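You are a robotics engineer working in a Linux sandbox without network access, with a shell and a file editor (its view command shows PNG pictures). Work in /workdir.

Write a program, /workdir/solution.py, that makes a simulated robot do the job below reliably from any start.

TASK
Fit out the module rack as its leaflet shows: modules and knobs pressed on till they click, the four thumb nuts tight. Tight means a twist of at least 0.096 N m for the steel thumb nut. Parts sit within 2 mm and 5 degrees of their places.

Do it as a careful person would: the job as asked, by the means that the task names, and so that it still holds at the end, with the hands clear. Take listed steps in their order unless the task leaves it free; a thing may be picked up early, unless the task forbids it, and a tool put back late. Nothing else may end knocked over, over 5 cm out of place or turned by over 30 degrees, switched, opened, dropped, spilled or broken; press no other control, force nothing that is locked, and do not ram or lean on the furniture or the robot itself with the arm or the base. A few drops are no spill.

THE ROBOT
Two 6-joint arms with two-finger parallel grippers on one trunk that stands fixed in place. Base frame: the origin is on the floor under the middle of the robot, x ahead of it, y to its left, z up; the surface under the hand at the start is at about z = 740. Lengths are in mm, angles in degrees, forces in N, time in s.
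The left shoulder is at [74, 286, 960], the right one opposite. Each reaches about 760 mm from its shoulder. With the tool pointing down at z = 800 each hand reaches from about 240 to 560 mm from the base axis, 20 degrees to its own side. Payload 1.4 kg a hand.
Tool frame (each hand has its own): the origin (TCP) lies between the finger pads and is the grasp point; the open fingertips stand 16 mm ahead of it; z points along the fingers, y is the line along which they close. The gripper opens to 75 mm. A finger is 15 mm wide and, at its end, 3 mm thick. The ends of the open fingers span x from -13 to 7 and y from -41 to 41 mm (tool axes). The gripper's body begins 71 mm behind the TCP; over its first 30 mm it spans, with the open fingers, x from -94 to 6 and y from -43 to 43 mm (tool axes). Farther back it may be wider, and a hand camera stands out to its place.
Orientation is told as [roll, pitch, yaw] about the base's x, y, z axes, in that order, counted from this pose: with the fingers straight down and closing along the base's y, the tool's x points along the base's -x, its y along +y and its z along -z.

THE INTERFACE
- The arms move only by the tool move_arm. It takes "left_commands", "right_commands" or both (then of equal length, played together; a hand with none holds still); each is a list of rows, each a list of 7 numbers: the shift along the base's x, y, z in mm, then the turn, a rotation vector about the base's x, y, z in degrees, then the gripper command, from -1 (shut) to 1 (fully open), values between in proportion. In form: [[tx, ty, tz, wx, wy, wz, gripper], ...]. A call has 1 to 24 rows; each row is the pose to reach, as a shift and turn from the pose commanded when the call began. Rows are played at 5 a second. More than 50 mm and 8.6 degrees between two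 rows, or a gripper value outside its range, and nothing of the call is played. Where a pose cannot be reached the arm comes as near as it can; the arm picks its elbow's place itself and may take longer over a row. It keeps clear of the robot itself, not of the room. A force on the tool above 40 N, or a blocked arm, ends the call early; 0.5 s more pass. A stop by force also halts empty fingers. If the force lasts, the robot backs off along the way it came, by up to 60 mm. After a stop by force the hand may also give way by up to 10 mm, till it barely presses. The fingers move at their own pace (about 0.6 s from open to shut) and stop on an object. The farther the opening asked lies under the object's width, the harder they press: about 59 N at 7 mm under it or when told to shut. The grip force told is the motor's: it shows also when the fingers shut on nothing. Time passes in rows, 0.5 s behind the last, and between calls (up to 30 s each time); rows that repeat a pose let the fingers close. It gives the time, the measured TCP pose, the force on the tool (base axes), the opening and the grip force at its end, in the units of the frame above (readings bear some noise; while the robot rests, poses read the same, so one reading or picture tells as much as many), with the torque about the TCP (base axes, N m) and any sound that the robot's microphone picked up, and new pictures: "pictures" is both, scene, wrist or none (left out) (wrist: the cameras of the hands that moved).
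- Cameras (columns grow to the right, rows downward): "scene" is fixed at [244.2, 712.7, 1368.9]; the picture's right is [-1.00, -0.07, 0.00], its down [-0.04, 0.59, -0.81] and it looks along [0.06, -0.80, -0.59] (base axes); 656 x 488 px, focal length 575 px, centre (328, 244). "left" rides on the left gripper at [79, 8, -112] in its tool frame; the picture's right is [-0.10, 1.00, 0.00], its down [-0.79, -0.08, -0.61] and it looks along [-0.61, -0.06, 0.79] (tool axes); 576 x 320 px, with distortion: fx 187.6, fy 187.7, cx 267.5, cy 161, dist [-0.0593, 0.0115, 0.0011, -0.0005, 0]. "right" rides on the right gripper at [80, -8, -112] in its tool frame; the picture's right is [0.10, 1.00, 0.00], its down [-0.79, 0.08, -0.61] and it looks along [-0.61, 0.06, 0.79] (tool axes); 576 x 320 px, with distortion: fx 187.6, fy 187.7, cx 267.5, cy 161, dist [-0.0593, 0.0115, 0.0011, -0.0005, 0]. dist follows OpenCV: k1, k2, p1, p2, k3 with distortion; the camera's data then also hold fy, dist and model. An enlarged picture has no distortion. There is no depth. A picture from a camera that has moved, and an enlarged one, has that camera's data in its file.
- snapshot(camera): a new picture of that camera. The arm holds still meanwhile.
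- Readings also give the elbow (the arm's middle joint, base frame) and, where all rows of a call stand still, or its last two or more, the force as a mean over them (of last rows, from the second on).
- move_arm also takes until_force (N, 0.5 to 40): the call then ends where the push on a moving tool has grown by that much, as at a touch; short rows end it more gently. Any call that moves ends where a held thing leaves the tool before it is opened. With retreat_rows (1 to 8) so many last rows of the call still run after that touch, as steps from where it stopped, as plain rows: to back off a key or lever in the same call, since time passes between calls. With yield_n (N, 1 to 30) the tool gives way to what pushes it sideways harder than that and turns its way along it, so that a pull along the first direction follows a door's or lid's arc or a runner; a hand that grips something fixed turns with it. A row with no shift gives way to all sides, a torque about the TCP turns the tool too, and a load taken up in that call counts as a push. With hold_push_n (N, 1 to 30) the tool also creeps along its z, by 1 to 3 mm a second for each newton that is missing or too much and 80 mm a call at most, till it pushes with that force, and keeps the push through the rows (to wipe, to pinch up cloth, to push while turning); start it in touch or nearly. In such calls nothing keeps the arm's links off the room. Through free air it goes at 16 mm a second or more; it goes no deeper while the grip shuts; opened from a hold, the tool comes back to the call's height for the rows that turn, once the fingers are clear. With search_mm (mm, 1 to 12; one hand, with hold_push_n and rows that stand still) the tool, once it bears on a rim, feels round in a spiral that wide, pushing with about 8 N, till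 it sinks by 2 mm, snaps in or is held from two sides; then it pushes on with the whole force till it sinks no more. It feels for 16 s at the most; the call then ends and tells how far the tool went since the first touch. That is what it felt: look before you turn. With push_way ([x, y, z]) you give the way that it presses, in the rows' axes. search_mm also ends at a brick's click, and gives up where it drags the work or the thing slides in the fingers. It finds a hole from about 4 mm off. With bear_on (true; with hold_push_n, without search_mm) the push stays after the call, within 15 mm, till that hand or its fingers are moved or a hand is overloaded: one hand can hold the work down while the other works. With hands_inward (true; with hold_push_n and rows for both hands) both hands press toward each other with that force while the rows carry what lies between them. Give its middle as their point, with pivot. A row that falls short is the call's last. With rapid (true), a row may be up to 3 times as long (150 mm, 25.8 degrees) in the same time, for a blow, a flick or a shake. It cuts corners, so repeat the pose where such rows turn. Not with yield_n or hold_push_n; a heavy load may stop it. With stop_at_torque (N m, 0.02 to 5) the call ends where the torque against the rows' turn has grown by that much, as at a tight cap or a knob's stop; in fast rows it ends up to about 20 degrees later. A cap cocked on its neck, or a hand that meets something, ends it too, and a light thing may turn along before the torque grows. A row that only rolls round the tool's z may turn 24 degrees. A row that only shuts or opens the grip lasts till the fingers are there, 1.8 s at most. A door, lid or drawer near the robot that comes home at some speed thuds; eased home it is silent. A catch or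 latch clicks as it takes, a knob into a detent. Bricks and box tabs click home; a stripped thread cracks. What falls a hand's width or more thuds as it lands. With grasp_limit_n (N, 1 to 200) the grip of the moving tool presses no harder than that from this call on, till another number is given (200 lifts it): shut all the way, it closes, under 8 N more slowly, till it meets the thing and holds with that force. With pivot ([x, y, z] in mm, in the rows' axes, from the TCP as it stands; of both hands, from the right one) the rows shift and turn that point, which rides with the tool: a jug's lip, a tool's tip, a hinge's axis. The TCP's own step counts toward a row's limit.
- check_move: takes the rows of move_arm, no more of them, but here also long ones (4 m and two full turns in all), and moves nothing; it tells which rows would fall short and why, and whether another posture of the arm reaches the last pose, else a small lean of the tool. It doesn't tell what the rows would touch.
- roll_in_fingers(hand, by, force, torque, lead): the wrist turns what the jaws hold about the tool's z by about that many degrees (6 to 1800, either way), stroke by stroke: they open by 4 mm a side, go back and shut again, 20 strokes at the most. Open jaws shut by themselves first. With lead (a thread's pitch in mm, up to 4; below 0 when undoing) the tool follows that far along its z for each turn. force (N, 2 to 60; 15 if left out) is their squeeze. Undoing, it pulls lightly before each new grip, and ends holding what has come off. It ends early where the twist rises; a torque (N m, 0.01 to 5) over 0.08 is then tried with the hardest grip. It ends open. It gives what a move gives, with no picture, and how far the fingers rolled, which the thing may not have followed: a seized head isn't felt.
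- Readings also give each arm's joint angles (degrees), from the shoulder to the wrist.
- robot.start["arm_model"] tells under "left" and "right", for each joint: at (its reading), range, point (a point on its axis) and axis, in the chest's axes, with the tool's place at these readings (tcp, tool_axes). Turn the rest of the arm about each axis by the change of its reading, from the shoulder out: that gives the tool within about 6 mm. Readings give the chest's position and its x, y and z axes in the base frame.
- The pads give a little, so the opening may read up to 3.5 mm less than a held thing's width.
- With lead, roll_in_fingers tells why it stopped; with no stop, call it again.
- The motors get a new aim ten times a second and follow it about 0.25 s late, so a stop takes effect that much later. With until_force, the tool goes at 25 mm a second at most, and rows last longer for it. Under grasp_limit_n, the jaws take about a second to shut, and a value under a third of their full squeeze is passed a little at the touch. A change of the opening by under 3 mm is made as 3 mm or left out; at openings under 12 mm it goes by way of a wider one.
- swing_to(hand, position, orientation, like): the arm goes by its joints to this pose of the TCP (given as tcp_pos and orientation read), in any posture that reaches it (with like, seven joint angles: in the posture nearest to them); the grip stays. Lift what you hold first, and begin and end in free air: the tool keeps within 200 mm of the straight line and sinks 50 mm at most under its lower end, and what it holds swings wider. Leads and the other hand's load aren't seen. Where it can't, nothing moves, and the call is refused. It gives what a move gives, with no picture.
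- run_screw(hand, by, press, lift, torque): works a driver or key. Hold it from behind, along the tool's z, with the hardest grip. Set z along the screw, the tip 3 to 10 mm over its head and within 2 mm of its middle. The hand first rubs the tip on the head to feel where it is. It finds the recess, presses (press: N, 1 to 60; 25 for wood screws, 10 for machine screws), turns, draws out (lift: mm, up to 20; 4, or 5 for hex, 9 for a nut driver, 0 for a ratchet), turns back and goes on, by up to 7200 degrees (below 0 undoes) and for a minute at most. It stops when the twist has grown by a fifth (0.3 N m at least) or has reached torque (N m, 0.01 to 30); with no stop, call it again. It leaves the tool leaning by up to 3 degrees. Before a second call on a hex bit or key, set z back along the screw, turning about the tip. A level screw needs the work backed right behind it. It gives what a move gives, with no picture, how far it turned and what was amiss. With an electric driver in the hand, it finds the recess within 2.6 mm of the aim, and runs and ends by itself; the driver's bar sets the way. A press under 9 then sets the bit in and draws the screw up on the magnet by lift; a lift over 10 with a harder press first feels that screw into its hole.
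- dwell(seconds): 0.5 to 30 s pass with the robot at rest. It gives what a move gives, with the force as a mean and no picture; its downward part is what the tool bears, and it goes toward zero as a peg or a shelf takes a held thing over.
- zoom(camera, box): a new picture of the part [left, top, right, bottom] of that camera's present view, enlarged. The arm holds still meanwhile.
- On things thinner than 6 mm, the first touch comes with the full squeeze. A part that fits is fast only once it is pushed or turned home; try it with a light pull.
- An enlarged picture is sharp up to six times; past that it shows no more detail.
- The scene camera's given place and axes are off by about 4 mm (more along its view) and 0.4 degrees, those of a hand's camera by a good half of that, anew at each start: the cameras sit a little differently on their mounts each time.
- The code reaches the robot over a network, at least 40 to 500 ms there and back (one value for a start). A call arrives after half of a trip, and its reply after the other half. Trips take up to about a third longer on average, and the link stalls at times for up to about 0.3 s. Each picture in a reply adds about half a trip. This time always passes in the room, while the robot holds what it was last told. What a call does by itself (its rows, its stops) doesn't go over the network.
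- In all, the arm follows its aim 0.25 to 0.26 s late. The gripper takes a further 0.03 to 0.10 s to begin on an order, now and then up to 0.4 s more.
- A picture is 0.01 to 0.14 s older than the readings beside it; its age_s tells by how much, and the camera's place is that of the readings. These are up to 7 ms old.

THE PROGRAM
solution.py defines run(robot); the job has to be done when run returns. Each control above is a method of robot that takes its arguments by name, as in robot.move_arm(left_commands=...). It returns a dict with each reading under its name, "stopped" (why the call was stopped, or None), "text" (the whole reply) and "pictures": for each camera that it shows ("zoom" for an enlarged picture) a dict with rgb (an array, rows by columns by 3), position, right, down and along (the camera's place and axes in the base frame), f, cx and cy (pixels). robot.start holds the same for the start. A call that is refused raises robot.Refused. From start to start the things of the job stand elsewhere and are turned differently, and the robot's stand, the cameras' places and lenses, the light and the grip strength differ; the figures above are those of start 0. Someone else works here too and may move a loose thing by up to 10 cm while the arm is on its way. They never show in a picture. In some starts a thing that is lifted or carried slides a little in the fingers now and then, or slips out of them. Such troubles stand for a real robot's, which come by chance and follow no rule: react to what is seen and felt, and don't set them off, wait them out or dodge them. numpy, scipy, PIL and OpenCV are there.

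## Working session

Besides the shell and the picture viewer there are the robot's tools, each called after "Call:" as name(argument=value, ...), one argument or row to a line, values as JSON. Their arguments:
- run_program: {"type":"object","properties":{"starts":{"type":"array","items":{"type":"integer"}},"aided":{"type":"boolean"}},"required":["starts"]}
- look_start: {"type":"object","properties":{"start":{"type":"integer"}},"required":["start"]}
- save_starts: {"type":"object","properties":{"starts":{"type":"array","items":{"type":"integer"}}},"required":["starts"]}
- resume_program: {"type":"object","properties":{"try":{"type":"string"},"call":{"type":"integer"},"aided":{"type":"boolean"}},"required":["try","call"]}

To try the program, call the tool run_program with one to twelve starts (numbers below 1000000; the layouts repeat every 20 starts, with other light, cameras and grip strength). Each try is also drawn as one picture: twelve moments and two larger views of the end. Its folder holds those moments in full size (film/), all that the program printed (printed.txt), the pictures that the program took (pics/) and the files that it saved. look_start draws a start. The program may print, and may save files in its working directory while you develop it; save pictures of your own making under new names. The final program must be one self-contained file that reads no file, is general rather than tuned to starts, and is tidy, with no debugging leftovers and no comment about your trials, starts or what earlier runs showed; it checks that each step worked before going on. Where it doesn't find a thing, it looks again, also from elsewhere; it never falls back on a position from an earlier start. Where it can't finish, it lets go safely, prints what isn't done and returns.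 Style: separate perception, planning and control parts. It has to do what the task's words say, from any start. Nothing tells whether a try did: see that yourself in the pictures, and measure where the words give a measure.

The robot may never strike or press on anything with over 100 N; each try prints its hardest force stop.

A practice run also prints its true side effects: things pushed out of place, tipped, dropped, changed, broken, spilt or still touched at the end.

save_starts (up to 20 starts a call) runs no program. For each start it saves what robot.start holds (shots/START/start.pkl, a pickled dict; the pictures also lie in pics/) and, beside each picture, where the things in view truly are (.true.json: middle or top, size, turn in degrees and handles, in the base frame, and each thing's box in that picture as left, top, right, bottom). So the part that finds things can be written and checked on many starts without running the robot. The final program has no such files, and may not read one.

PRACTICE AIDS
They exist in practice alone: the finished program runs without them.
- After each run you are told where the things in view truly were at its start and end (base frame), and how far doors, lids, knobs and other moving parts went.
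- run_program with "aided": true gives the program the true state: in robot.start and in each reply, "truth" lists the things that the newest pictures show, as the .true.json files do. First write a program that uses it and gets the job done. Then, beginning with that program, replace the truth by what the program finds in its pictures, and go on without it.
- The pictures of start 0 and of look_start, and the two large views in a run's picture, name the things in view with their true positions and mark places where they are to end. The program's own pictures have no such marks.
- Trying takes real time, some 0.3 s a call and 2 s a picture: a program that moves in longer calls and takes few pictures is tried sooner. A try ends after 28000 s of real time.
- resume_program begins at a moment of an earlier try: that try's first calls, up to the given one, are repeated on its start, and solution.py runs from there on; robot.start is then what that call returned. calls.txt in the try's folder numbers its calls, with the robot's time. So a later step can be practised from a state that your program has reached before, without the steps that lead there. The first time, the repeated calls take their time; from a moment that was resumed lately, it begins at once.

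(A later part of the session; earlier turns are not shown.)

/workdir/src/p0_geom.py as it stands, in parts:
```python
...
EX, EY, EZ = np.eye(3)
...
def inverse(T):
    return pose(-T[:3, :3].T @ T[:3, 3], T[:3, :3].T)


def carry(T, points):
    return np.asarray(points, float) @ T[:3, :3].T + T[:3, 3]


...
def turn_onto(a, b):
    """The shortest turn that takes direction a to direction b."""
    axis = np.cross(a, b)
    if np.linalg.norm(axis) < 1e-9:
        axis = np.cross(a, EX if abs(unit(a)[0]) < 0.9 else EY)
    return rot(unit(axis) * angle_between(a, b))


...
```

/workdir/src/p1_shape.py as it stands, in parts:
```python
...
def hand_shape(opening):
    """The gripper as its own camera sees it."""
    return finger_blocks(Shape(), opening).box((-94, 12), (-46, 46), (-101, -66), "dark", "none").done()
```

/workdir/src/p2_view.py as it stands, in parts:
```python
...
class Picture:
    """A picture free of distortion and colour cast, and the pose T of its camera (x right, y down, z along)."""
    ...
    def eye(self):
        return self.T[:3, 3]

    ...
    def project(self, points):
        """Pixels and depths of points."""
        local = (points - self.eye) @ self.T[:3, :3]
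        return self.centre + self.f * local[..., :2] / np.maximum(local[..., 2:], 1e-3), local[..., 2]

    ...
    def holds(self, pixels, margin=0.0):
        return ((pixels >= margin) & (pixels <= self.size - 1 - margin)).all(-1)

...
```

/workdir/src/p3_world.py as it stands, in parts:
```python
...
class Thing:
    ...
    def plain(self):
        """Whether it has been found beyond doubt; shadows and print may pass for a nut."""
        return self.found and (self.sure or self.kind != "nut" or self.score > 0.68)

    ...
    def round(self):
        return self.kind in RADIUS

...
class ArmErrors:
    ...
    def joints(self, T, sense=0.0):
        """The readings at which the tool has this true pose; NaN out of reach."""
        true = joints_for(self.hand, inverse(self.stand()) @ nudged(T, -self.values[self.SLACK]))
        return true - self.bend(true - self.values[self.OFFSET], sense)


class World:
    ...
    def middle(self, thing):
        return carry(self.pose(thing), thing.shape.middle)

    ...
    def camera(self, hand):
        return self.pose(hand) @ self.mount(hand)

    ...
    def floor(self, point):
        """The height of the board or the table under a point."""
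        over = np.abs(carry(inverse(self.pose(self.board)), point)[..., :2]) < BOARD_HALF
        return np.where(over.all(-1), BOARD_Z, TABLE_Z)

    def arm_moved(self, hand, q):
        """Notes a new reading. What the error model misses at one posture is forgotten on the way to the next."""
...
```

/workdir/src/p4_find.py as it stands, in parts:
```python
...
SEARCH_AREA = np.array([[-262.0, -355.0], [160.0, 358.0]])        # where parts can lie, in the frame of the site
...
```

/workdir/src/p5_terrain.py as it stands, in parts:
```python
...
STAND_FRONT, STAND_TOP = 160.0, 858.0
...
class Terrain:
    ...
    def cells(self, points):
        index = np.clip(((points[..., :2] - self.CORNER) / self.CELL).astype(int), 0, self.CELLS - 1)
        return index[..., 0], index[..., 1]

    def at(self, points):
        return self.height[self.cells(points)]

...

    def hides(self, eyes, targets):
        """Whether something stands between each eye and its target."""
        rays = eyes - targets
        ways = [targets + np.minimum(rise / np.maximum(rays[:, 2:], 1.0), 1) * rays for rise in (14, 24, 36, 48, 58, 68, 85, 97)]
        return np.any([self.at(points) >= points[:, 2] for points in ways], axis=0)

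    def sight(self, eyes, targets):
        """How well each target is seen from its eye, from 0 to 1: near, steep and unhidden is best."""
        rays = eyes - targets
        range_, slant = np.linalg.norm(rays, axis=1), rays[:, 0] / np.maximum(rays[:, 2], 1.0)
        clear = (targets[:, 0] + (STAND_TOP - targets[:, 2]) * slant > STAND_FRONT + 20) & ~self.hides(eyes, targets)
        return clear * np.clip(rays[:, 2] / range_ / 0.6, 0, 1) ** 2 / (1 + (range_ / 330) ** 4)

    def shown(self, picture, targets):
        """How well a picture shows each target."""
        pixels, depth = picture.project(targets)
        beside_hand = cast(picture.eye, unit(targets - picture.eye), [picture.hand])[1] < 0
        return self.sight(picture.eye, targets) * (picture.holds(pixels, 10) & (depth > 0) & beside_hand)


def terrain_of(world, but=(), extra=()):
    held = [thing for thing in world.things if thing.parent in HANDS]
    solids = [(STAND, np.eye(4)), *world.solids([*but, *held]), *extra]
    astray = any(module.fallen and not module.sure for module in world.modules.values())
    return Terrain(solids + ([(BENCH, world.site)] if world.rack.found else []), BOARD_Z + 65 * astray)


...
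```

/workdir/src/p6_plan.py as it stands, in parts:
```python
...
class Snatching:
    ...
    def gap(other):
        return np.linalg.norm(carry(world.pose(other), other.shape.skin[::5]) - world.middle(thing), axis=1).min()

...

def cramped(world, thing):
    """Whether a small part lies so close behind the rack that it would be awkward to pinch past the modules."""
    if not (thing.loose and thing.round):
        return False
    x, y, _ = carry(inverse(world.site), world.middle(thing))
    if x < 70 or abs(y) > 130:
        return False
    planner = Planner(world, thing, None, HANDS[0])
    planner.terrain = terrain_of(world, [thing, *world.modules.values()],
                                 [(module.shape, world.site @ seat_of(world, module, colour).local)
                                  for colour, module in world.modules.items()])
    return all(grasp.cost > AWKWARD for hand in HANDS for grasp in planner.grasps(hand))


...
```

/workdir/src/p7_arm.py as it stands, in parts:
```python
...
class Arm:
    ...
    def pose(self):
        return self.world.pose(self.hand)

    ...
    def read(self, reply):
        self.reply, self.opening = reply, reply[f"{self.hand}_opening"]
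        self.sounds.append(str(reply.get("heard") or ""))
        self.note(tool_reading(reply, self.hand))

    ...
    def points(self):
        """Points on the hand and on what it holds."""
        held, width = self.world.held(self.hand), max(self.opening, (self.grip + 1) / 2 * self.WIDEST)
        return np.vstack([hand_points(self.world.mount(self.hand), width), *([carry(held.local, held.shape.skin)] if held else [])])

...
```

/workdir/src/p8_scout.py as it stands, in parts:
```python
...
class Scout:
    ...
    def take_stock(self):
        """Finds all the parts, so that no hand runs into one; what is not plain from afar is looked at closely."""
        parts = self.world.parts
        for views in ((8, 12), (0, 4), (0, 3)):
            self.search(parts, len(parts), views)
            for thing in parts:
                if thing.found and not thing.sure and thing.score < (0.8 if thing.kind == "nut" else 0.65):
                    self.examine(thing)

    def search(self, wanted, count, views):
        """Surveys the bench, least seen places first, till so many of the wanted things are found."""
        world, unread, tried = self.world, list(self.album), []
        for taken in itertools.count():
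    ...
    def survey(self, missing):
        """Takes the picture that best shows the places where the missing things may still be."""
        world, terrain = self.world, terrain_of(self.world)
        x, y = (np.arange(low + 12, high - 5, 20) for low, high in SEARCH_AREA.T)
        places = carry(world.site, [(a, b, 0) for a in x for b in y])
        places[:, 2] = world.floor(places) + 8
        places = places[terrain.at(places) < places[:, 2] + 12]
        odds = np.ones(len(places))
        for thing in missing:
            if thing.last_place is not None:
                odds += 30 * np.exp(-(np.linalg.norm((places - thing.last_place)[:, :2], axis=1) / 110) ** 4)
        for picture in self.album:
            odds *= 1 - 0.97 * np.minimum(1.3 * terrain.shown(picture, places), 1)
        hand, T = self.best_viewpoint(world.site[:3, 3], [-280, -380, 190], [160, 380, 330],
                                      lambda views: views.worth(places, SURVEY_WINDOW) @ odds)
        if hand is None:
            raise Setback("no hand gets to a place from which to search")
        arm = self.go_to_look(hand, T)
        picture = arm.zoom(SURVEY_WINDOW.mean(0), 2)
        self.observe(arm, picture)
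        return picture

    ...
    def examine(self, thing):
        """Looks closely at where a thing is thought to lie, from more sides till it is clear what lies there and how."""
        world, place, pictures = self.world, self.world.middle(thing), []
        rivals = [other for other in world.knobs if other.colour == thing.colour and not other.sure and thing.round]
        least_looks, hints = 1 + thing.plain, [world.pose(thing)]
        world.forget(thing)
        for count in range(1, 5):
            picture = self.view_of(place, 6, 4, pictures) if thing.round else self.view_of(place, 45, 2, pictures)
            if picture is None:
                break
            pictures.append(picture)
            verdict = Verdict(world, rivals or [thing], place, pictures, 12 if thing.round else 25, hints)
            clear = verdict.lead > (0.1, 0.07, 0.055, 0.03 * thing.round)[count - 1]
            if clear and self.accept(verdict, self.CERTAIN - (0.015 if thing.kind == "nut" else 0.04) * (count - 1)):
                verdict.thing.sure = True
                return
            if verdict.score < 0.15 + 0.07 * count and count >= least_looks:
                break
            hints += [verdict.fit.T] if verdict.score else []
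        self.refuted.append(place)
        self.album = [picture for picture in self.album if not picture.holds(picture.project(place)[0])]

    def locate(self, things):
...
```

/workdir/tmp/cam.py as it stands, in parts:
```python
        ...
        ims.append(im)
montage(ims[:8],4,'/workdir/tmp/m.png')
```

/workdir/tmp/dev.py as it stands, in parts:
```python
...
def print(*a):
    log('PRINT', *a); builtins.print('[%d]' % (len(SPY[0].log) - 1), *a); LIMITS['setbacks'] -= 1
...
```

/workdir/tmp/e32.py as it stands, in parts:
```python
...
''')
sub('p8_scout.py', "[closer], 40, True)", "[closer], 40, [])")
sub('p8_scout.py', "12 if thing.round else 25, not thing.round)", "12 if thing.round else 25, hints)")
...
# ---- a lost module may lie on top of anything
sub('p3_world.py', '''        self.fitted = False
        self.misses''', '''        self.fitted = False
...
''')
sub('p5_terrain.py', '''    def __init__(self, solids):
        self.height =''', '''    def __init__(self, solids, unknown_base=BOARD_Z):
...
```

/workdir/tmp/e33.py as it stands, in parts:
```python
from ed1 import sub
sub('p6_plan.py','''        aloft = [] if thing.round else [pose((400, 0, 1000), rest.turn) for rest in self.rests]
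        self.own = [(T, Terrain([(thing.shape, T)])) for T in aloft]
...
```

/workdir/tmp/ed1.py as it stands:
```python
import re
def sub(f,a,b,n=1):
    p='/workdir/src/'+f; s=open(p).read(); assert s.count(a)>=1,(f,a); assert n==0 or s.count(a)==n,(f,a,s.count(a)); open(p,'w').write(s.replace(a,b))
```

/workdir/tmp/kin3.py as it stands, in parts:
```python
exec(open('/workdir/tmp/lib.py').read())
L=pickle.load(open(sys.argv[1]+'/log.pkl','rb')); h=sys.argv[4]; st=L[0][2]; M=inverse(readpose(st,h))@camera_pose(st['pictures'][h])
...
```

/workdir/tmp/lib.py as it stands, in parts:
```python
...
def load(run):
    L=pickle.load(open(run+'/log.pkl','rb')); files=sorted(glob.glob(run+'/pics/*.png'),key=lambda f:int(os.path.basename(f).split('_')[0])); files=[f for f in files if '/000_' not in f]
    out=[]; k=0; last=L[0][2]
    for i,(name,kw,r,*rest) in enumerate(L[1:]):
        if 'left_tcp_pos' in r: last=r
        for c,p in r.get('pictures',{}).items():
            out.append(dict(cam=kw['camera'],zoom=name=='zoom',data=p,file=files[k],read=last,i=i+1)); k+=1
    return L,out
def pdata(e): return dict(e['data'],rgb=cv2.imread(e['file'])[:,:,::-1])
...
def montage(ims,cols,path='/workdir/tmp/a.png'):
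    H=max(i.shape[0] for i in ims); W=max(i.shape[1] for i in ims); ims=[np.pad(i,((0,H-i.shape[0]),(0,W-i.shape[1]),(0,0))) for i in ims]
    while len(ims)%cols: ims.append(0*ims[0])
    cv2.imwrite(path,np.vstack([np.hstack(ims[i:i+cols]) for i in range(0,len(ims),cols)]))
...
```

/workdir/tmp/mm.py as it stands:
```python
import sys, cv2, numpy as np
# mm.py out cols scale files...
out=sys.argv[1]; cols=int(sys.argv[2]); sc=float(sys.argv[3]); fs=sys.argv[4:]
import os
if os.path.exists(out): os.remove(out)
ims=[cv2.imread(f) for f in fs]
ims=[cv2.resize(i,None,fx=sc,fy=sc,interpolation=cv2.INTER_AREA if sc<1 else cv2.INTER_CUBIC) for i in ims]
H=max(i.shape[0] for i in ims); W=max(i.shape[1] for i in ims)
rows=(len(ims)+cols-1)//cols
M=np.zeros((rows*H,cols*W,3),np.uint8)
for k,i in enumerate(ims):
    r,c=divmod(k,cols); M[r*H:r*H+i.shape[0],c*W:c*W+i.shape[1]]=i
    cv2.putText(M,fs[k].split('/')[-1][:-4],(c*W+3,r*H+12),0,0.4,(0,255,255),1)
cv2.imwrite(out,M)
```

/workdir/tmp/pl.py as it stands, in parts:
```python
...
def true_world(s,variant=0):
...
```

```bash
cd /workdir/tmp && cat > cover.py <<'EOF'
exec(open('/workdir/tmp/gap.py').read().split("\nif __name__")[0])
class FakeArm:
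    def __init__(s,w,hand): s.w,s.hand=w,hand
    def zoom(s,towards,times):
        T=s.w.camera(s.hand); f=350.; 
        d=dict(rgb=np.zeros((320,576,3),np.uint8),position=T[:3,3],right=T[:3,0],down=T[:3,1],along=T[:3,2],f=f,cx=288,cy=160)
        R=T[:3,:3]@turn_onto(EZ,np.r_[towards,1]); d.update(right=R[:,0],down=R[:,1],along=R[:,2])
        p=Picture(d,np.ones(3)); p.hand=(hand_shape(24),s.w.pose(s.hand)); return p
class S(Scout):
    def go_to_look(s,hand,T):
        s.hand=hand; s.world.arm_moved(hand,s.world.errors[hand].joints(T)); return FakeArm(s.world,hand)
    def observe(s,*a): pass
for s in map(int,sys.argv[1:]):
    w=true_world(s); sc=S(w,{}); terrain=terrain_of(w)
    x, y = (np.arange(low + 12, high - 5, 20) for low, high in SEARCH_AREA.T)
    places = carry(w.site, [(a, b, 0) for a in x for b in y]); places[:,2]=w.floor(places)+8
    places=places[terrain.at(places)<places[:,2]+12]; loc=carry(inverse(w.site),places)
    strip=(loc[:,0]>88)&(loc[:,0]<135)&(np.abs(loc[:,1])<100); best=np.zeros(len(places)); out=[]
    for k in range(1,20):
        p=sc.survey([]); sc.album.append(p); best=np.maximum(best,terrain.shown(p,places))
        if k in (8,12,16,19): out.append('%d: all<.25 %.1f%% strip<.25 %.0f%%'%(k,100*(best<.25).mean(),100*(best[strip]<.25).mean()))
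    print(s,RACKS[s],' | '.join(out),flush=True)
EOF
export OPENBLAS_NUM_THREADS=1; time python3 cover.py 14 12 13 7 16 19 4
```

```text
14 (511, 70) 8: all<.25 3.5% strip<.25 0% | 12: all<.25 0.9% strip<.25 0% | 16: all<.25 0.9% strip<.25 0% | 19: all<.25 0.5% strip<.25 0%
12 (511, -30) 8: all<.25 4.8% strip<.25 0% | 12: all<.25 1.7% strip<.25 0% | 16: all<.25 0.8% strip<.25 0% | 19: all<.25 0.5% strip<.25 0%
13 (511, 20) 8: all<.25 5.4% strip<.25 0% | 12: all<.25 2.6% strip<.25 0% | 16: all<.25 0.9% strip<.25 0% | 19: all<.25 0.8% strip<.25 0%
7 (511, 20) 8: all<.25 3.4% strip<.25 0% | 12: all<.25 0.6% strip<.25 0% | 16: all<.25 0.4% strip<.25 0% | 19: all<.25 0.1% strip<.25 0%
16 (461, -30) 8: all<.25 4.8% strip<.25 3% | 12: all<.25 0.5% strip<.25 0% | 16: all<.25 0.0% strip<.25 0% | 19: all<.25 0.0% strip<.25 0%
19 (461, -80) 8: all<.25 2.8% strip<.25 0% | 12: all<.25 1.0% strip<.25 0% | 16: all<.25 0.4% strip<.25 0% | 19: all<.25 0.1% strip<.25 0%
4 (561, 20) 8: all<.25 4.5% strip<.25 23% | 12: all<.25 2.1% strip<.25 10% | 16: all<.25 0.8% strip<.25 7% | 19: all<.25 0.6% strip<.25 7%
real	0m21.306s
user	0m18.706s
sys	0m2.025s
```

```bash
cd /workdir/tmp && cat > where.py <<'EOF'
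exec(open('/workdir/tmp/lib.py').read())
run=sys.argv[1]; last=int(sys.argv[2]); P3=np.array(list(map(float,sys.argv[3:6])))
L,P=load(run); ims=[]
for e in P:
    if e['i']>last or not e['zoom']: continue
    d=pdata(e); p=Picture(d,np.ones(3)); px,dep=p.project(P3[None])
    if dep[0]>0 and p.holds(px,5)[0]:
        u,v=px[0].astype(int); im=np.pad(d['rgb'][:,:,::-1],((60,60),(60,60),(0,0)))[v:v+120,u:u+120]; im=cv2.resize(im,None,fx=2,fy=2)
        cv2.putText(im,'%d %s'%(e['i'],p.eye.round().astype(int)),(2,12),0,.42,(0,255,255)); ims.append(im)
montage(ims,5,'/workdir/tmp/m.png'); print(len(ims))
EOF
python3 where.py ../runs/035_start294 90 607 5 756; awk -F'[][]' '$2>=26 && $2<=90' ../runs/035_start294/trace.txt | grep "verdict" | grep "\[ *\(8\|9\|10\|11\)[0-9]\." | cut -c1-100
```

```text
13
[38]     verdict [ 95. 139.   7.] 8 n1 blue small knob a90 0.32 0.02
[38]     verdict [ 99. 187.   7.] 8 n1 blue small knob a90 0.36 0.03
[40]     verdict [ 104. -355.   -3.] 8 n2 yellow small knob a90 0.28 0.03
[44]     verdict [ 92. 316.   7.] 8 n1 thumb nut a90 0.49 0.17
[50]     verdict [ 93. -79.   7.] 8 n2 thumb nut a0 0.55 0.03
[68]     verdict [ 93. 317.   7.] 8 n1 thumb nut a90 0.49 0.17
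[68]     verdict [ 104. -355.   -3.] 8 n2 yellow small knob a90 0.28 0.03
[70]     verdict [115. 138.  -3.] 8 n1 thumb nut a0 0.32 0.01
[72]     verdict [112. 194.  -3.] 8 n2 thumb nut a137 0.19 0.00
[78]     verdict [ 93. 313.  -1.] 12 n1 thumb nut a180 0.12 0.01
[78]     verdict [115. 138.  -3.] 8 n1 thumb nut a0 0.32 0.01
[78]     verdict [ 105. -355.   -3.] 8 n2 yellow small knob a90 0.27 0.05
```

View /workdir/tmp/m.png

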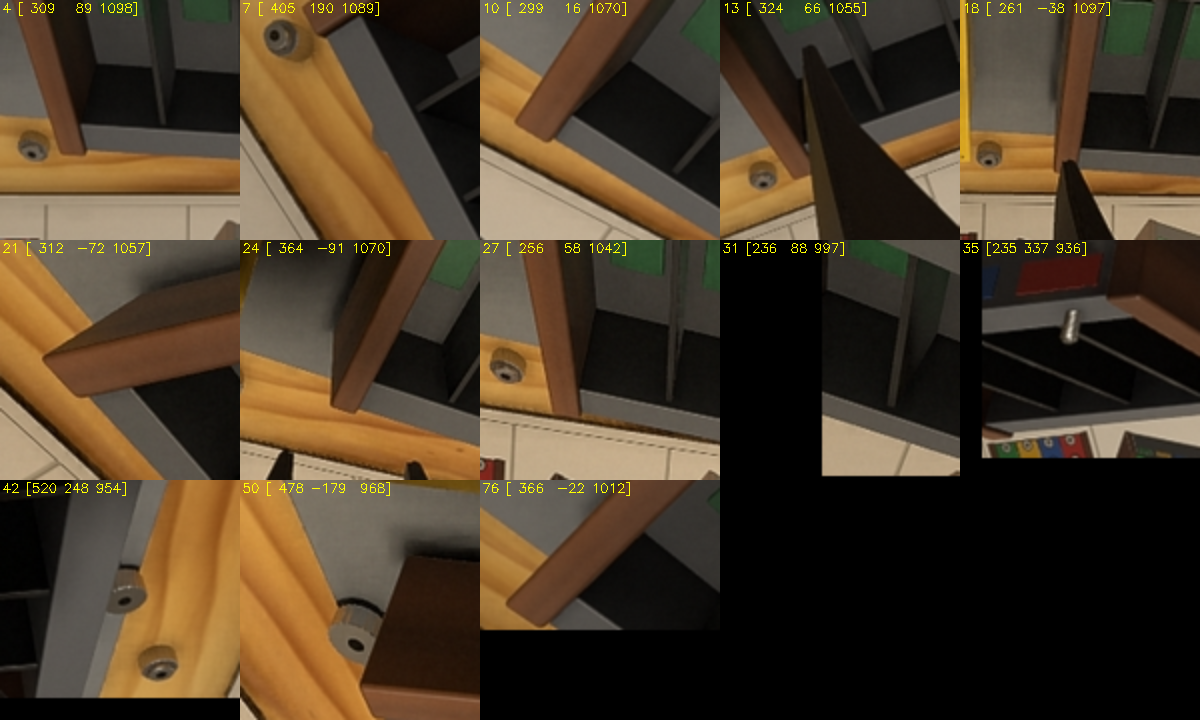

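```bash
cd /workdir/tmp && cat > e.py <<'EOF'
from ed1 import sub
sub('p5_terrain.py','''    def hides(self, eyes, targets):
        """Whether something stands between each eye and its target."""
        rays = eyes - targets
''','''    def hides(self, eyes, targets, partly=False):
        """Whether something stands between each eye and its target, or so near the line that it hides a part of it."""
        rays, height = eyes - targets, self.grown[3] if partly else self.height
''')
sub('p5_terrain.py','np.any([self.at(points) >= points[:, 2] for points in ways], axis=0)','np.any([height[self.cells(points)] >= points[:, 2] for points in ways], axis=0)')
sub('p5_terrain.py','''        clear = (targets[:, 0] + (STAND_TOP - targets[:, 2]) * slant > STAND_FRONT + 20) & ~self.hides(eyes, targets)
        return clear''','''        clear = (targets[:, 0] + (STAND_TOP - targets[:, 2]) * slant > STAND_FRONT + 20) & ~self.hides(eyes, targets)
        clear = clear * np.where(self.hides(eyes, targets, partly=True), 0.25, 1.0)
        return clear''')
sub('p8_scout.py','''        for views in ((8, 12), (0, 4), (0, 3)):
            self.search(parts, len(parts), views)
''','''        for views in [(8, 12)] + [(0, 4)] * 6:
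            self.search(parts, len(parts), views)
''')
sub('p8_scout.py','''                    self.examine(thing)

    def search(''','''                    self.examine(thing)
            if all(thing.found for thing in parts):
                return

    def search(''')
sub('p8_scout.py','''        least_looks, hints = 1 + thing.plain, [world.pose(thing)]
''','''        was_there, hints = thing.plain, [world.pose(thing)]
''')
sub('p8_scout.py','count >= least_looks:','count > was_there:')
sub('p8_scout.py','''        self.album = [picture for picture in self.album if not picture.holds(picture.project(place)[0])]
''','''        if was_there:
            self.album = [picture for picture in self.album if not picture.holds(picture.project(place)[0])]
''')
sub('p3_world.py','self.score > 0.68)','self.score > 0.73)')
EOF
python3 e.py; export OPENBLAS_NUM_THREADS=1; python3 cover.py 14 12 13; cd ..; grep -h "PART thumb" runs/03[345]_start*/trace.txt | awk '{print $(NF-($NF=="sure"))}' | sort | uniq -c | awk '{printf "%s:%s ", $2, $1}'; echo; grep -h "REFUTED" runs/03[345]_start*/trace.txt | wc -l; awk -F'[][]' '$2>=545 && $2<=562' runs/035_start276/trace.txt | grep -v "verdict\|NOPLAN" | cut -c1-170
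```

```text
14 (511, 70) 8: all<.25 13.4% strip<.25 50% | 12: all<.25 9.5% strip<.25 33% | 16: all<.25 7.1% strip<.25 10% | 19: all<.25 5.7% strip<.25 10%
12 (511, -30) 8: all<.25 13.2% strip<.25 24% | 12: all<.25 8.8% strip<.25 24% | 16: all<.25 8.0% strip<.25 24% | 19: all<.25 6.1% strip<.25 7%
13 (511, 20) 8: all<.25 14.7% strip<.25 33% | 12: all<.25 9.6% strip<.25 7% | 16: all<.25 7.7% strip<.25 0% | 19: all<.25 7.7% strip<.25 0%
0.53:1 0.59:1 0.62:1 0.64:1 0.66:2 0.67:3 0.68:5 0.70:3 0.71:2 0.72:5 0.73:7 0.74:5 0.75:8 0.76:9 0.77:8 0.78:8 0.79:11 0.80:19 0.81:15 0.82:17 0.83:23 0.84:17 0.85:8 0.86:5 0.87:6 0.89:2 
15
[545]     see r f930 cam [ 0.2 -0.3  0.5  0.1 -0.  -0. ] R0.67 rm0.83 bm0.68 ym0.80 tn0.71 tn0.71 ysk0.63
[545]    height 0.10
[545] FIT nut blue True 1517.60 cpu 6.62
[546]  PLAN thumb nut final cost 0.6/0.0 right w18/34 yaw-73 tilt8 roll0 -> [-60. -21.  66.] a0 yaw31 tilt8 roll0 cpu 0
[549]     see r f538 cam [-0.1  0.9  0.6  0.   0.2  0.2] R0.83 B0.72 tn0.79 tn0.82 bsk0.78
[550]    go [-2.3  0.  -1.3 -0.2  0.2  0.1]
[551]     see r f737 cam [-0.4 -0.9  0.2  0.1  0.   0.1] B0.77 tn0.75 bsk0.66
[552]    go [ 0.6  0.9 -0.5 -0.2  0.3  0.5]
[553]    dip [ 0.3  0.3 -0.7 -0.1  0.1 -0.3] F[-1.9 -0.3  4.9] Mz -0.01 op 34.3
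[554]    fingers F[-1.1  0.   1.8] Mz 0.01 op 0.0 moved [ 1.4  0.7 -0.3]
[555]    fingers F[0.4 0.7 3.2] Mz -0.02 op 33.9 moved [7.4 2.6 0.5]
[555] PRINT Setback: the fingers did not close on the thumb nut as planned.
[558]     see r f686 cam [ 0.1  0.4  0.1 -0.   0.  -0. ] tn0.06 rlk0.70
[558]  examined thumb nut [-155.8  -84.8    6.3] a0 0.77
[558]  PLAN thumb nut final cost 0.5/0.0 right w18/34 yaw111 tilt8 roll0 -> [-60. -21.  66.] a0 yaw31 tilt8 roll0 cpu 0
[560]     see r f538 cam [-2.1 -0.6  1.3 -0.  -0.4 -0. ] R0.70 B0.74 tn0.85 tn0.10 rlk0.77 ysk0.78
[561]    go [ 0.6  0.9  0.   0.2  0.3 -0.4]
[562]     see r f737 cam [-0.5 -0.4  0.  -0.1  0.  -0.1] B0.74 tn0.76 tn0.14 rlk0.70
```

```bash
cd /workdir && awk -F'[][]' '$2>=556 && $2<=640' runs/035_start276/trace.txt | grep "examined\|PLAN\|PICK\|verdict" | cut -c1-150; grep "PART thumb" runs/035_start276/trace.txt | tail -n 4; python3 tmp/mm.py tmp/m.png 2 1 runs/035_start276/o05{49,51,58,60}.jpg
```

```text
[558]     verdict [-156.  -85.    7.] 12 n1 thumb nut a0 0.66 0.11
[558]  examined thumb nut [-155.8  -84.8    6.3] a0 0.77
[558]  PLAN thumb nut final cost 0.5/0.0 right w18/34 yaw111 tilt8 roll0 -> [-60. -21.  66.] a0 yaw31 tilt8 roll0 cpu 0
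[568]  PICKED thumb nut [ 0.2 -0.  -0.6  0.4 -1.1 -0.1] 1578.10
[586]     verdict [-148. -135.    7.] 12 n1 thumb nut a180 0.30 0.02
[588]     verdict [-148. -135.    7.] 12 n2 thumb nut a0 0.23 0.01
[588]  examined thumb nut REFUTED [-148.2 -134.8    6.7]
[63] PART thumb_nut [-188.7  -83.3    6.2] a1 0.81  
[63] PART thumb_nut [102.6  -2.1   6.5] a0 0.81 sure 
[63] PART thumb_nut [-197.8   43.4    6.4] a0 0.80 sure 
[63] PART thumb_nut [-181.4 -132.     6.4] a0 0.83 sure 
```

View /workdir/tmp/m.png

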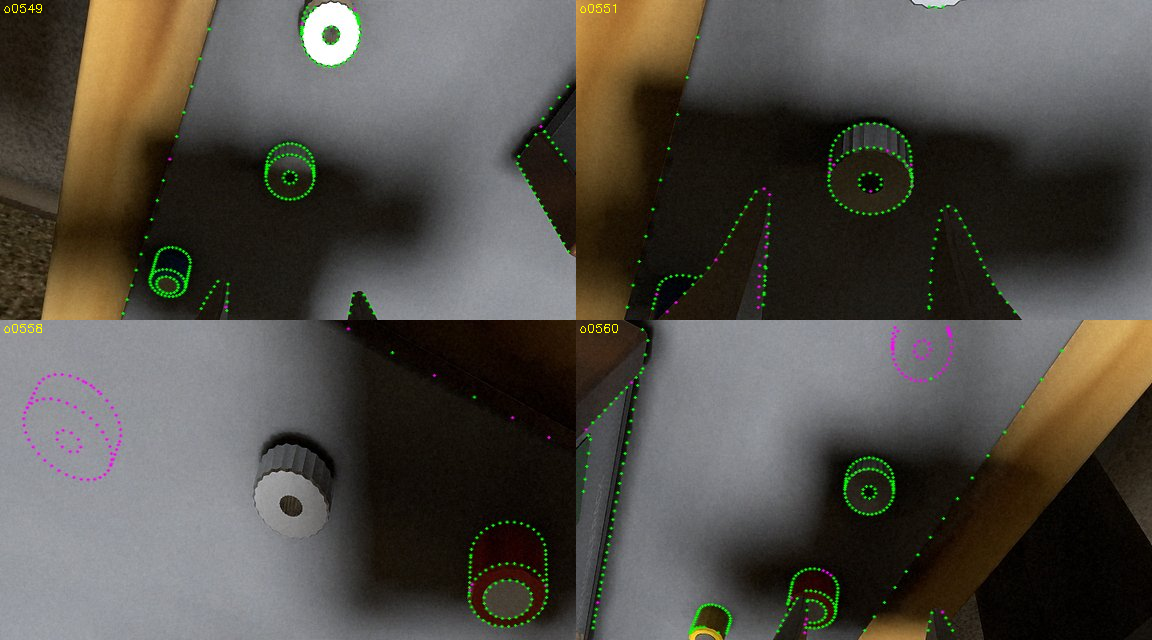

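```bash
cd /workdir/tmp && cat > e.py <<'EOF'
from ed1 import sub
sub('p6_plan.py','''def cramped(world, thing):
    """Whether a small part lies so close behind the rack that it would be awkward to pinch past the modules."""
    if not (thing.loose and thing.round):
        return False
    x, y, _ = carry(inverse(world.site), world.middle(thing))
    if x < 70 or abs(y) > 130:
        return False
''','''def behind_rack(world, points):
    x, y, _ = carry(inverse(world.site), points).T
    return (x > 70) & (np.abs(y) < 115)


def cramped(world, thing):
    """Whether a small part lies so close behind the rack that it would be awkward to pinch past the modules."""
    if not (thing.loose and thing.round and behind_rack(world, world.middle(thing))):
        return False
''')
sub('p8_scout.py','''        odds = np.ones(len(places))
''','''        odds = 1.0 + 5 * behind_rack(world, places)
''')
EOF
python3 e.py; export OPENBLAS_NUM_THREADS=1; python3 cover.py 14 12 13 7 4; cd ..; for x in "256 330 345" "256 425 440" "242 683 692" "243 380 392"; do set -- $x; echo == $x; awk -F'[][]' -v a=$2 -v b=$3 '$2>=a && $2<=b' runs/033_start$1/trace.txt | grep -v "verdict\|NOPLAN" | cut -c1-170; done
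```

```text
14 (511, 70) 8: all<.25 13.8% strip<.25 0% | 12: all<.25 8.4% strip<.25 0% | 16: all<.25 6.2% strip<.25 0% | 19: all<.25 5.1% strip<.25 0%
12 (511, -30) 8: all<.25 19.2% strip<.25 7% | 12: all<.25 11.2% strip<.25 0% | 16: all<.25 8.5% strip<.25 0% | 19: all<.25 7.6% strip<.25 0%
13 (511, 20) 8: all<.25 17.0% strip<.25 3% | 12: all<.25 10.5% strip<.25 0% | 16: all<.25 8.9% strip<.25 0% | 19: all<.25 7.2% strip<.25 0%
7 (511, 20) 8: all<.25 13.0% strip<.25 33% | 12: all<.25 7.5% strip<.25 7% | 16: all<.25 6.7% strip<.25 3% | 19: all<.25 6.6% strip<.25 3%
4 (561, 20) 8: all<.25 13.1% strip<.25 27% | 12: all<.25 10.7% strip<.25 27% | 16: all<.25 9.2% strip<.25 27% | 19: all<.25 7.1% strip<.25 23%
== 256 330 345
[330]    dip [ 3.9 -0.3  0.   0.4 -0.8 -0.5] gap [ 1.9 -1.5  7.3] F[4.6 2.9 6.5] Mz 0.07 op 17.6
[331]    dip [ 1.   2.5  0.1  0.5 -0.4  0. ] gap [-1.8  1.5  7.4] F[2.3 1.  6.1] Mz -0.01 op 17.6
[332]    dip [ 1.   3.2 -0.1  0.6 -0.5  0.1] gap [-1.6  1.7  7.3] F[5.  5.2 6.3] Mz 0.0 op 17.6
[333]    go [ 2.2 -0.5  2.1  0.2 -0.2  0. ]
[334]     see r f739 cam [-0.2  0.6  0.3  0.   0.   0. ] R0.66 rm0.76 bm0.82 tn0.61 blk0.85 ylk0.84 held [-0.  -0.  -0.   0.  -0.1 -0. ]
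[335]    dip [ 1.5 -2.5  0.  -0.1  0.2 -0.5] gap [-2.  -2.6  8.3] F[5.5 4.3 5.9] Mz 0.11 op 17.6
[335]    felt 0.34
[336]    go [ 0.1  0.5  0.6  0.1 -0.1 -0.1]
[337]     see r f739 cam [ 0.6 -0.3  0.   0.  -0.  -0.1] R0.65 rm0.76 bm0.82 tn0.66 blk0.85 ylk0.83 held [-0.   0.   0.  -0.   0.1  0. ]
[338]    dip [-0.9  0.3 -0.  -0.   0.1 -0. ] gap [-3.5 -1.9  7.6] F[5.3 4.5 7. ] Mz 0.02 op 17.6
[339]    dip [ 0.6  2.1  0.1  0.5 -0.4 -0. ] gap [-1.2  0.2  7.8] F[1.2 1.4 6.2] Mz 0.0 op 17.6
[340]    dip [ 0.7  1.   0.   0.2 -0.3 -0.1] gap [-0.8 -1.2  7.7] F[2.2 2.2 5.4] Mz -0.04 op 17.6
[340] PRINT Setback: the thumb nut does not find its seat.
[342]     see r f740 cam [-0.5  0.  -0.4 -0.   0.   0. ] R0.62 rm0.76 tn0.69 blk0.86 ylk0.84 held [-0.  -0.   0.   0.1 -0.1 -0. ]
[342]  PLAN thumb nut via cost 1.0/0.0 right w18/34 yaw135 tilt15 roll-1 -> [-135.   75.   -0.] a0 yaw19 tilt14 roll0 cpu 0
[344]     see r f354 cam [-0.7 -0.8  0.5 -0.1  0.1  0.1] R0.81 B0.78 rm0.63 bm0.79 ym0.77 gm0.78 tn0.82 blk0.85 ylk0.79 rsk0.67 ysk0.74 gsk0.70 held [-0.  -0.   0.1 -0.  
[345]    go [ 0.3  1.4  1.   0.2 -0.2 -0.1]
== 256 425 440
[425]    dip [ 1.8  1.6  0.   0.4 -0.2 -0.1] gap [ 0.7 -1.   8. ] F[-0.1  1.2  4.9] Mz -0.03 op 17.3
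[426]    dip [ 2.4  1.1 -0.4  0.2 -0.3 -0.2] gap [ 0.7 -1.8  7.6] F[1.9 1.7 5.5] Mz 0.04 op 17.3
[427]    dip [ 1.7  2.6 -0.1  0.3 -0.5  0.1] gap [-0.4 -0.   7.8] F[4.4 3.  5.8] Mz 0.0 op 17.3
[428]    dip [ 1.   2.1 -0.1  0.3 -0.5  0.1] gap [-1.1 -0.6  7.8] F[0.5 1.5 4.8] Mz 0.0 op 17.3
[429]    go [-0.6  0.4  2.9  0.1 -0.2  0.1]
[430]     see r f738 cam [ 0.2  0.   0.  -0.  -0.   0. ] R0.57 rm0.77 bm0.81 tn0.61 ylk0.81 held [ 0.   0.   0.  -0.1  0.   0. ]
[431]    dip [ 1.2  0.4 -0.3  0.3 -0.4  0.1] gap [-2.   1.5  8.1] F[0.4 0.7 4.7] Mz 0.06 op 17.3
[431]    felt 0.09
[432]    go [-2.6  1.2 -0.5 -0.1  0.   0.4]
[433]     see r f738 cam [-0.3  0.2  0.   0.   0.1  0. ] R0.63 rm0.79 bm0.80 tn0.62 ylk0.81 held [-0.   0.   0.  -0.1  0.   0. ]
[434]    dip [ 1.5  2.1  0.2  0.4 -0.7  0.1] gap [1.  1.1 8.2] F[4.9 2.8 5.3] Mz 0.06 op 17.3
[435]    dip [ 0.7  0.9 -0.5  0.  -0.2 -0.1] gap [-1.2 -2.   7.6] F[4.  4.4 7.3] Mz 0.03 op 17.3
[436]    dip [ 2.4  1.6  0.1  0.4 -0.4  0.2] gap [ 0.8 -0.4  8. ] F[0.7 1.8 3.9] Mz -0.01 op 17.3
[436] PRINT Setback: the thumb nut does not find its seat.
[438]     see r f739 cam [ 0.1 -0.1 -0.3 -0.1  0.  -0. ] R0.53 B0.85 rm0.76 tn0.62 ylk0.81 held [-0.  -0.   0.   0.1  0.1 -0. ]
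[438]  PLAN thumb nut via cost 10.5/9.1 right w18/34 yaw3 tilt18 roll14 -> [-117. -104.   -0.] a0 yaw-66 tilt20 roll0 cpu 0
== 242 683 692
[684]     see l f542 cam [-1.   0.7  0.2  0.1  0.   0. ] R0.62 blk0.72 ylk0.70
[685]    go [ 0.8 -0.7  1.2  0.1  0.1 -0.2]
[686]     see l f736 cam [-0.4 -0.1 -0.3  0.   0.  -0. ] R0.77 blk0.65
[687]    dip [ 0.4 -1.4 -1.1 -0.  -0.2 -0.1] F[-0.4 -1.1  5. ] Mz -0.03 op 37.5
[688]    fingers F[-2.6 -2.6  6.1] Mz -0.35 op 26.0 moved [0.1 4.1 1.6]
[689]    fingers F[-2.  -1.   2.6] Mz -0.03 op 36.9 moved [-0.9 -4.1 -1.5]
[689] PRINT Setback: the fingers did not close on the blue large knob as planned.
[692]     see l f690 cam [-0.1  0.1 -0.   0.1  0.1 -0.1] R0.83
[692]  examined blue large knob [-104.6  124.1    8.7] a0 0.82
[692]  PLAN blue large knob final cost 0.9/0.3 left w21/37 yaw86 tilt7 roll0 -> [-26.  21.  67.] a0 yaw2 tilt8 roll0 cpu 0
== 243 380 392
[380]     see l f537 cam [-2.8  1.3  0.6 -0.1 -0.1  0. ] R0.71 B0.85 rm0.81 bm0.67 tn0.81
[381]    go [ 0.8 -1.5 -2.4 -0.2  0.   0.1]
[382]     see l f736 cam [-1.7  0.4 -0.2  0.   0.1  0.1] R0.81 rm0.77 tn0.80
[383]    go [-1.6  1.6 -3.8  0.6  0.6  0.3]
[384]    dip [ 0.5  0.  -1.8 -0.1  0.  -0. ] F[-1.4 -0.1  1.1] Mz 0.02 op 34.5
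[385]    fingers F[-0.3 -0.4  2.5] Mz 0.03 op 17.7 moved [-0.1  0.  -0.5]
[386]     see l f740 cam [-0.1 -0.2  0.8  0.1  0.1  0.1] R0.79 tn0.82 held [ 0.1 -0.  -0.   0.   0.5 -0. ]
[388]     see l f740 cam [-0.2  0.  -0.1  0.   0.  -0. ] B0.05 rm0.28 tn0.75 held [ 0.   0.1 -0.1 -0.1  0.3  0. ]
[388]  PICKED thumb nut [ 0.2  0.1 -2.4 -0.1  0.8  0. ] 1001.50
[390]     ! {'stopped': 'stopped in row 14 (left hand): the arm was blocked; the commanded pose is now the measured one'}
[390] PRINT Setback: the left arm stopped: stopped in row 14 (left hand): the arm was blocked; the commanded pose is now the measured one.
```

```bash
cd /workdir; awk -F'[][]' '$2>=255 && $2<=470' runs/033_start256/trace.txt | grep "PLAN\|PICKED\|felt\|MOUNTED\|PRINT\|press\|examined" | cut -c1-170; python3 - <<'EOF'
import re,numpy as np
for a,b in ((270,341),(360,437),(437,520)):
    g=[list(map(float,re.search(r'gap \[(.*?)\]',l).group(1).split())) for l in open('/workdir/runs/033_start256/trace.txt') if ' dip ' in l and 'gap' in l and a<=int(l[1:l.index(']')])<=b]
    print(' '.join('(%.1f,%.1f|%.1f)'%tuple(x) for x in g)); print()
EOF
python3 tmp/mm.py tmp/m.png 2 1 runs/033_start256/o0{334,337,430,433}.jpg
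```

```text
[264]  PICKED thumb nut [-1.9  0.1  0.  -0.2 -1.1  0.1] 614.20
[271]    felt -0.39
[293]    felt -0.75
[314]    felt 0.06
[335]    felt 0.34
[340] PRINT Setback: the thumb nut does not find its seat.
[342]  PLAN thumb nut via cost 1.0/0.0 right w18/34 yaw135 tilt15 roll-1 -> [-135.   75.   -0.] a0 yaw19 tilt14 roll0 cpu 0
[349]  PLAN thumb nut final cost 10.4/9.1 right w18/34 yaw3 tilt18 roll14 -> [-60.  63.  66.] a0 yaw74 tilt19 roll-0 cpu 1
[360]  PICKED thumb nut [-1.5  0.1  2.2  0.3  0.7 -0.1] 780.80
[367]    felt 0.53
[388]    felt 0.10
[410]    felt -0.12
[431]    felt 0.09
[436] PRINT Setback: the thumb nut does not find its seat.
[438]  PLAN thumb nut via cost 10.5/9.1 right w18/34 yaw3 tilt18 roll14 -> [-117. -104.   -0.] a0 yaw-66 tilt20 roll0 cpu 0
[446]  PLAN thumb nut final cost 1.5/0.0 right w18/34 yaw118 tilt14 roll-0 -> [-60.  63.  66.] a0 yaw89 tilt15 roll-0 cpu 0
[457]  PICKED thumb nut [-0.7  0.1 -0.4 -0.2 -0.5  0.1] 949.80
[464]    felt 1.01
(-3.2,-0.1|7.6) (0.5,0.0|7.7) (1.3,0.4|7.8) (0.0,0.9|7.5) (-2.3,-0.7|7.5) (-0.7,0.7|7.4) (0.0,-1.5|7.5) (0.4,-1.0|7.7) (0.6,1.3|7.6) (0.1,0.6|7.6) (-1.1,-0.6|7.0) (-0.8,-0.2|7.2) (0.1,0.6|7.2) (0.4,0.3|7.2) (1.7,0.0|7.5) (-0.8,0.8|7.7) (4.5,1.7|7.2) (1.0,0.0|7.0) (0.5,-0.1|7.5) (0.2,-0.0|7.4) (-0.8,0.4|7.4) (0.2,0.5|7.0) (0.7,-2.0|7.2) (0.9,-1.8|7.1) (-3.1,-1.5|8.2) (-0.4,-0.9|8.2) (-0.5,0.3|7.9) (-0.2,0.7|8.3) (1.0,-0.9|8.1) (-1.2,-3.7|7.7) (0.0,0.6|8.1) (-1.5,1.6|8.1) (-1.3,-2.2|7.9) (0.8,-0.7|8.1) (-2.0,3.3|7.7) (-3.8,1.6|7.5) (-0.9,1.0|7.6) (0.3,-1.5|7.5) (0.2,-1.8|7.5) (-3.3,-2.0|7.6) (-1.6,1.4|7.7) (-2.0,0.8|7.2) (-1.2,-3.4|7.1) (1.9,-1.5|7.3) (-1.8,1.5|7.4) (-1.6,1.7|7.3) (-2.0,-2.6|8.3) (-3.5,-1.9|7.6) (-1.2,0.2|7.8) (-0.8,-1.2|7.7)

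(-4.1,-0.8|8.5) (2.9,0.3|7.8) (2.5,0.2|7.8) (-0.3,0.8|7.3) (-0.7,0.9|7.4) (-0.4,1.1|7.3) (-0.9,-0.1|7.2) (1.3,0.4|7.0) (1.8,-0.7|7.8) (0.1,0.9|7.6) (-0.9,0.7|7.5) (2.2,0.1|7.6) (1.5,-1.2|7.6) (1.0,-0.0|7.8) (-2.6,-1.2|7.5) (-2.8,-0.1|8.1) (1.2,-0.9|7.9) (1.8,0.2|7.6) (-1.3,1.1|7.7) (-1.4,0.9|7.5) (-0.6,0.3|7.5) (0.9,-1.1|7.4) (1.3,-0.6|7.6) (-2.7,-1.6|7.1) (-0.5,0.4|7.3) (0.1,0.1|7.4) (1.0,-1.2|7.4) (0.4,-1.7|7.5) (-0.9,0.9|7.7) (-1.4,0.4|7.3) (0.2,0.3|8.2) (2.8,2.4|7.9) (-0.3,-1.6|7.3) (0.0,-1.2|7.5) (-0.5,-1.6|7.4) (0.3,-0.8|7.5) (-1.5,1.0|7.5) (-1.0,1.2|7.6) (0.9,-0.0|7.6) (-1.7,-3.5|8.2) (-2.2,1.0|8.0) (-0.6,1.6|7.8) (0.7,-1.0|8.0) (0.7,-1.8|7.6) (-0.4,-0.0|7.8) (-1.1,-0.6|7.8) (-2.0,1.5|8.1) (1.0,1.1|8.2) (-1.2,-2.0|7.6) (0.8,-0.4|8.0)

(-2.2,-0.6|9.0) (2.1,0.1|8.2) (2.1,-0.6|8.2) (-0.3,1.0|8.1) (0.6,2.3|4.7)
```

View /workdir/tmp/m.png

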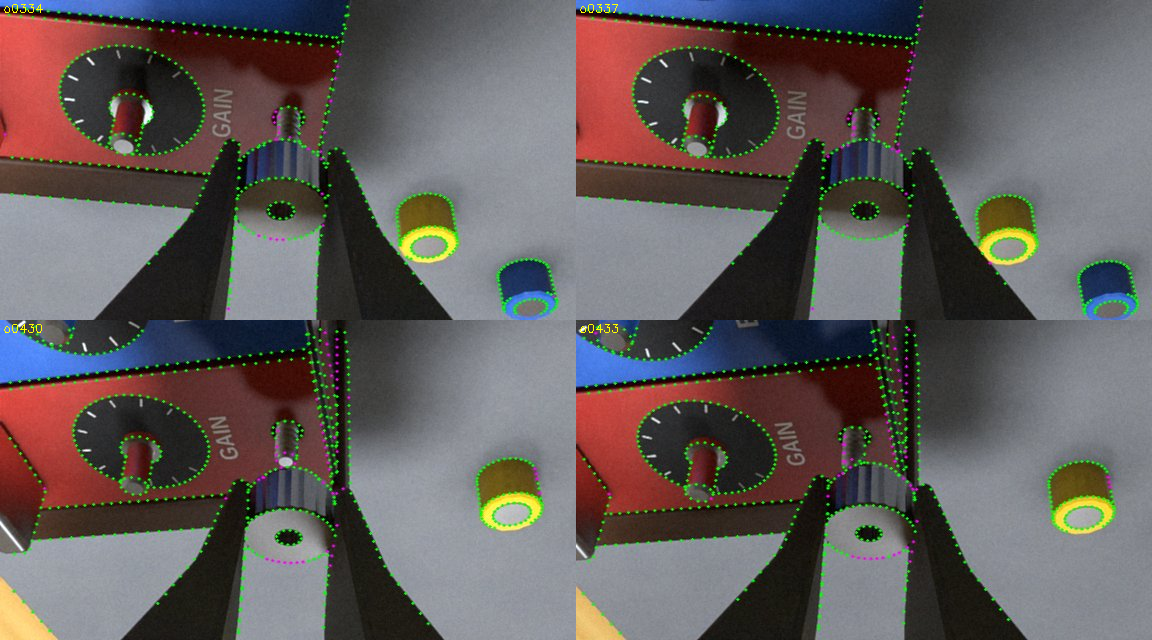

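```bash
cd /workdir; python3 - <<'EOF'
import cv2,numpy as np,glob
ims=[]
for n in (334,430,433,466):
    f=sorted(glob.glob('/workdir/runs/033_start256/o04[6]?.jpg'))
    p='/workdir/runs/033_start256/o%04d.jpg'%n
    im=cv2.imread(p)
    if im is None: print(f); im=cv2.imread(f[-2])
    ims.append(cv2.resize(im[50:260,215:385],None,fx=3,fy=3,interpolation=cv2.INTER_CUBIC)[:630,:400+110])
cv2.imwrite('/workdir/tmp/m.png',np.hstack(ims[:3]))
EOF
awk -F'[][]' '$2>=255 && $2<=475' runs/033_start256/trace.txt | grep " see " | cut -c1-150 | awk 'NR%3==1'
```

```text
[256]     see r f536 cam [ 0.4  0.1  0.7 -0.  -0.1 -0.3] B0.83 tn0.77 rlk0.80 blk0.88 ysk0.75 gsk0.77
[264]     see r f740 cam [-0.2  0.3  0.2  0.1  0.1  0. ] B0.85 tn0.70 gsk0.83 held [-0.   0.   0.  -0.2 -0.3  0. ]
[270]     see r f739 cam [ 0.3  0.  -0.1  0.   0.  -0.1] R0.74 rm0.74 bm0.77 tn0.63 blk0.85 ylk0.83 held [ 0.   0.1  0.1  0.1  0.  -0. ]
[291]     see r f739 cam [ 0.4 -0.1 -0.   0.   0.  -0. ] R0.67 rm0.76 bm0.80 tn0.65 blk0.84 ylk0.83 held [-0.  -0.  -0.1  0.1 -0.1 -0. ]
[313]     see r f739 cam [ 0.4  0.  -0.1  0.  -0.   0. ] R0.64 rm0.76 bm0.81 tn0.66 blk0.85 ylk0.83 held [-0.  -0.   0.   0.2  0.  -0. ]
[334]     see r f739 cam [-0.2  0.6  0.3  0.   0.   0. ] R0.66 rm0.76 bm0.82 tn0.61 blk0.85 ylk0.84 held [-0.  -0.  -0.   0.  -0.1 -0. ]
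[344]     see r f354 cam [-0.7 -0.8  0.5 -0.1  0.1  0.1] R0.81 B0.78 rm0.63 bm0.79 ym0.77 gm0.78 tn0.82 blk0.85 ylk0.79 rsk0.67 ysk0.74 gsk0.70 held [
[353]     see r f733 cam [-0.4  0.4 -0.3 -0.  -0.1  0. ] bm0.53 ym0.73 gm0.63
[362]     see r f356 cam [ 0.9 -0.2  0.2 -0.   0.  -0.2] R0.61 B0.84 rm0.77 bm0.82 ym0.80 tn0.75 tn0.66 blk0.83 ylk0.85 gsk0.79 held [ 0.   0.   0.1  
[369]     see r f739 cam [-0.4  0.2 -0.4 -0.1  0.   0. ] R0.62 rm0.79 bm0.82 tn0.61 ylk0.81 held [ 0.1  0.  -0.3 -0.1  0.   0. ]
[390]     see r f738 cam [-0.2  0.1  0.   0.   0.   0. ] R0.55 rm0.78 bm0.80 tn0.64 ylk0.81 held [-0.  -0.   0.  -0.1  0.   0. ]
[412]     see r f739 cam [ 0.1  0.1 -0.4 -0.1  0.   0. ] R0.55 rm0.78 bm0.81 tn0.65 ylk0.81 held [ 0.1 -0.  -0.2 -0.   0.   0. ]
[433]     see r f738 cam [-0.3  0.2  0.   0.   0.1  0. ] R0.63 rm0.79 bm0.80 tn0.62 ylk0.81 held [-0.   0.   0.  -0.1  0.   0. ]
[443]     see r f739 cam [-0.3 -0.6 -0.2 -0.   0.   0. ] R0.71 tn0.70 held [-0.  -0.  -0.1  0.   0.  -0. ]
[455]     see r f740 cam [-0.1  0.1  0.4 -0.   0.  -0. ] tn0.72 tn0.76 held [-0.8  0.1 -0.3 -0.1 -0.5  0. ]
[461]     see r f738 cam [ 0.1  0.2  0.2  0.   0.  -0. ] R0.65 rm0.76 bm0.79 tn0.74 tn0.68 blk0.85 ylk0.83 held [-0.  -0.   0.1 -0.1 -0.1  0. ]
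```

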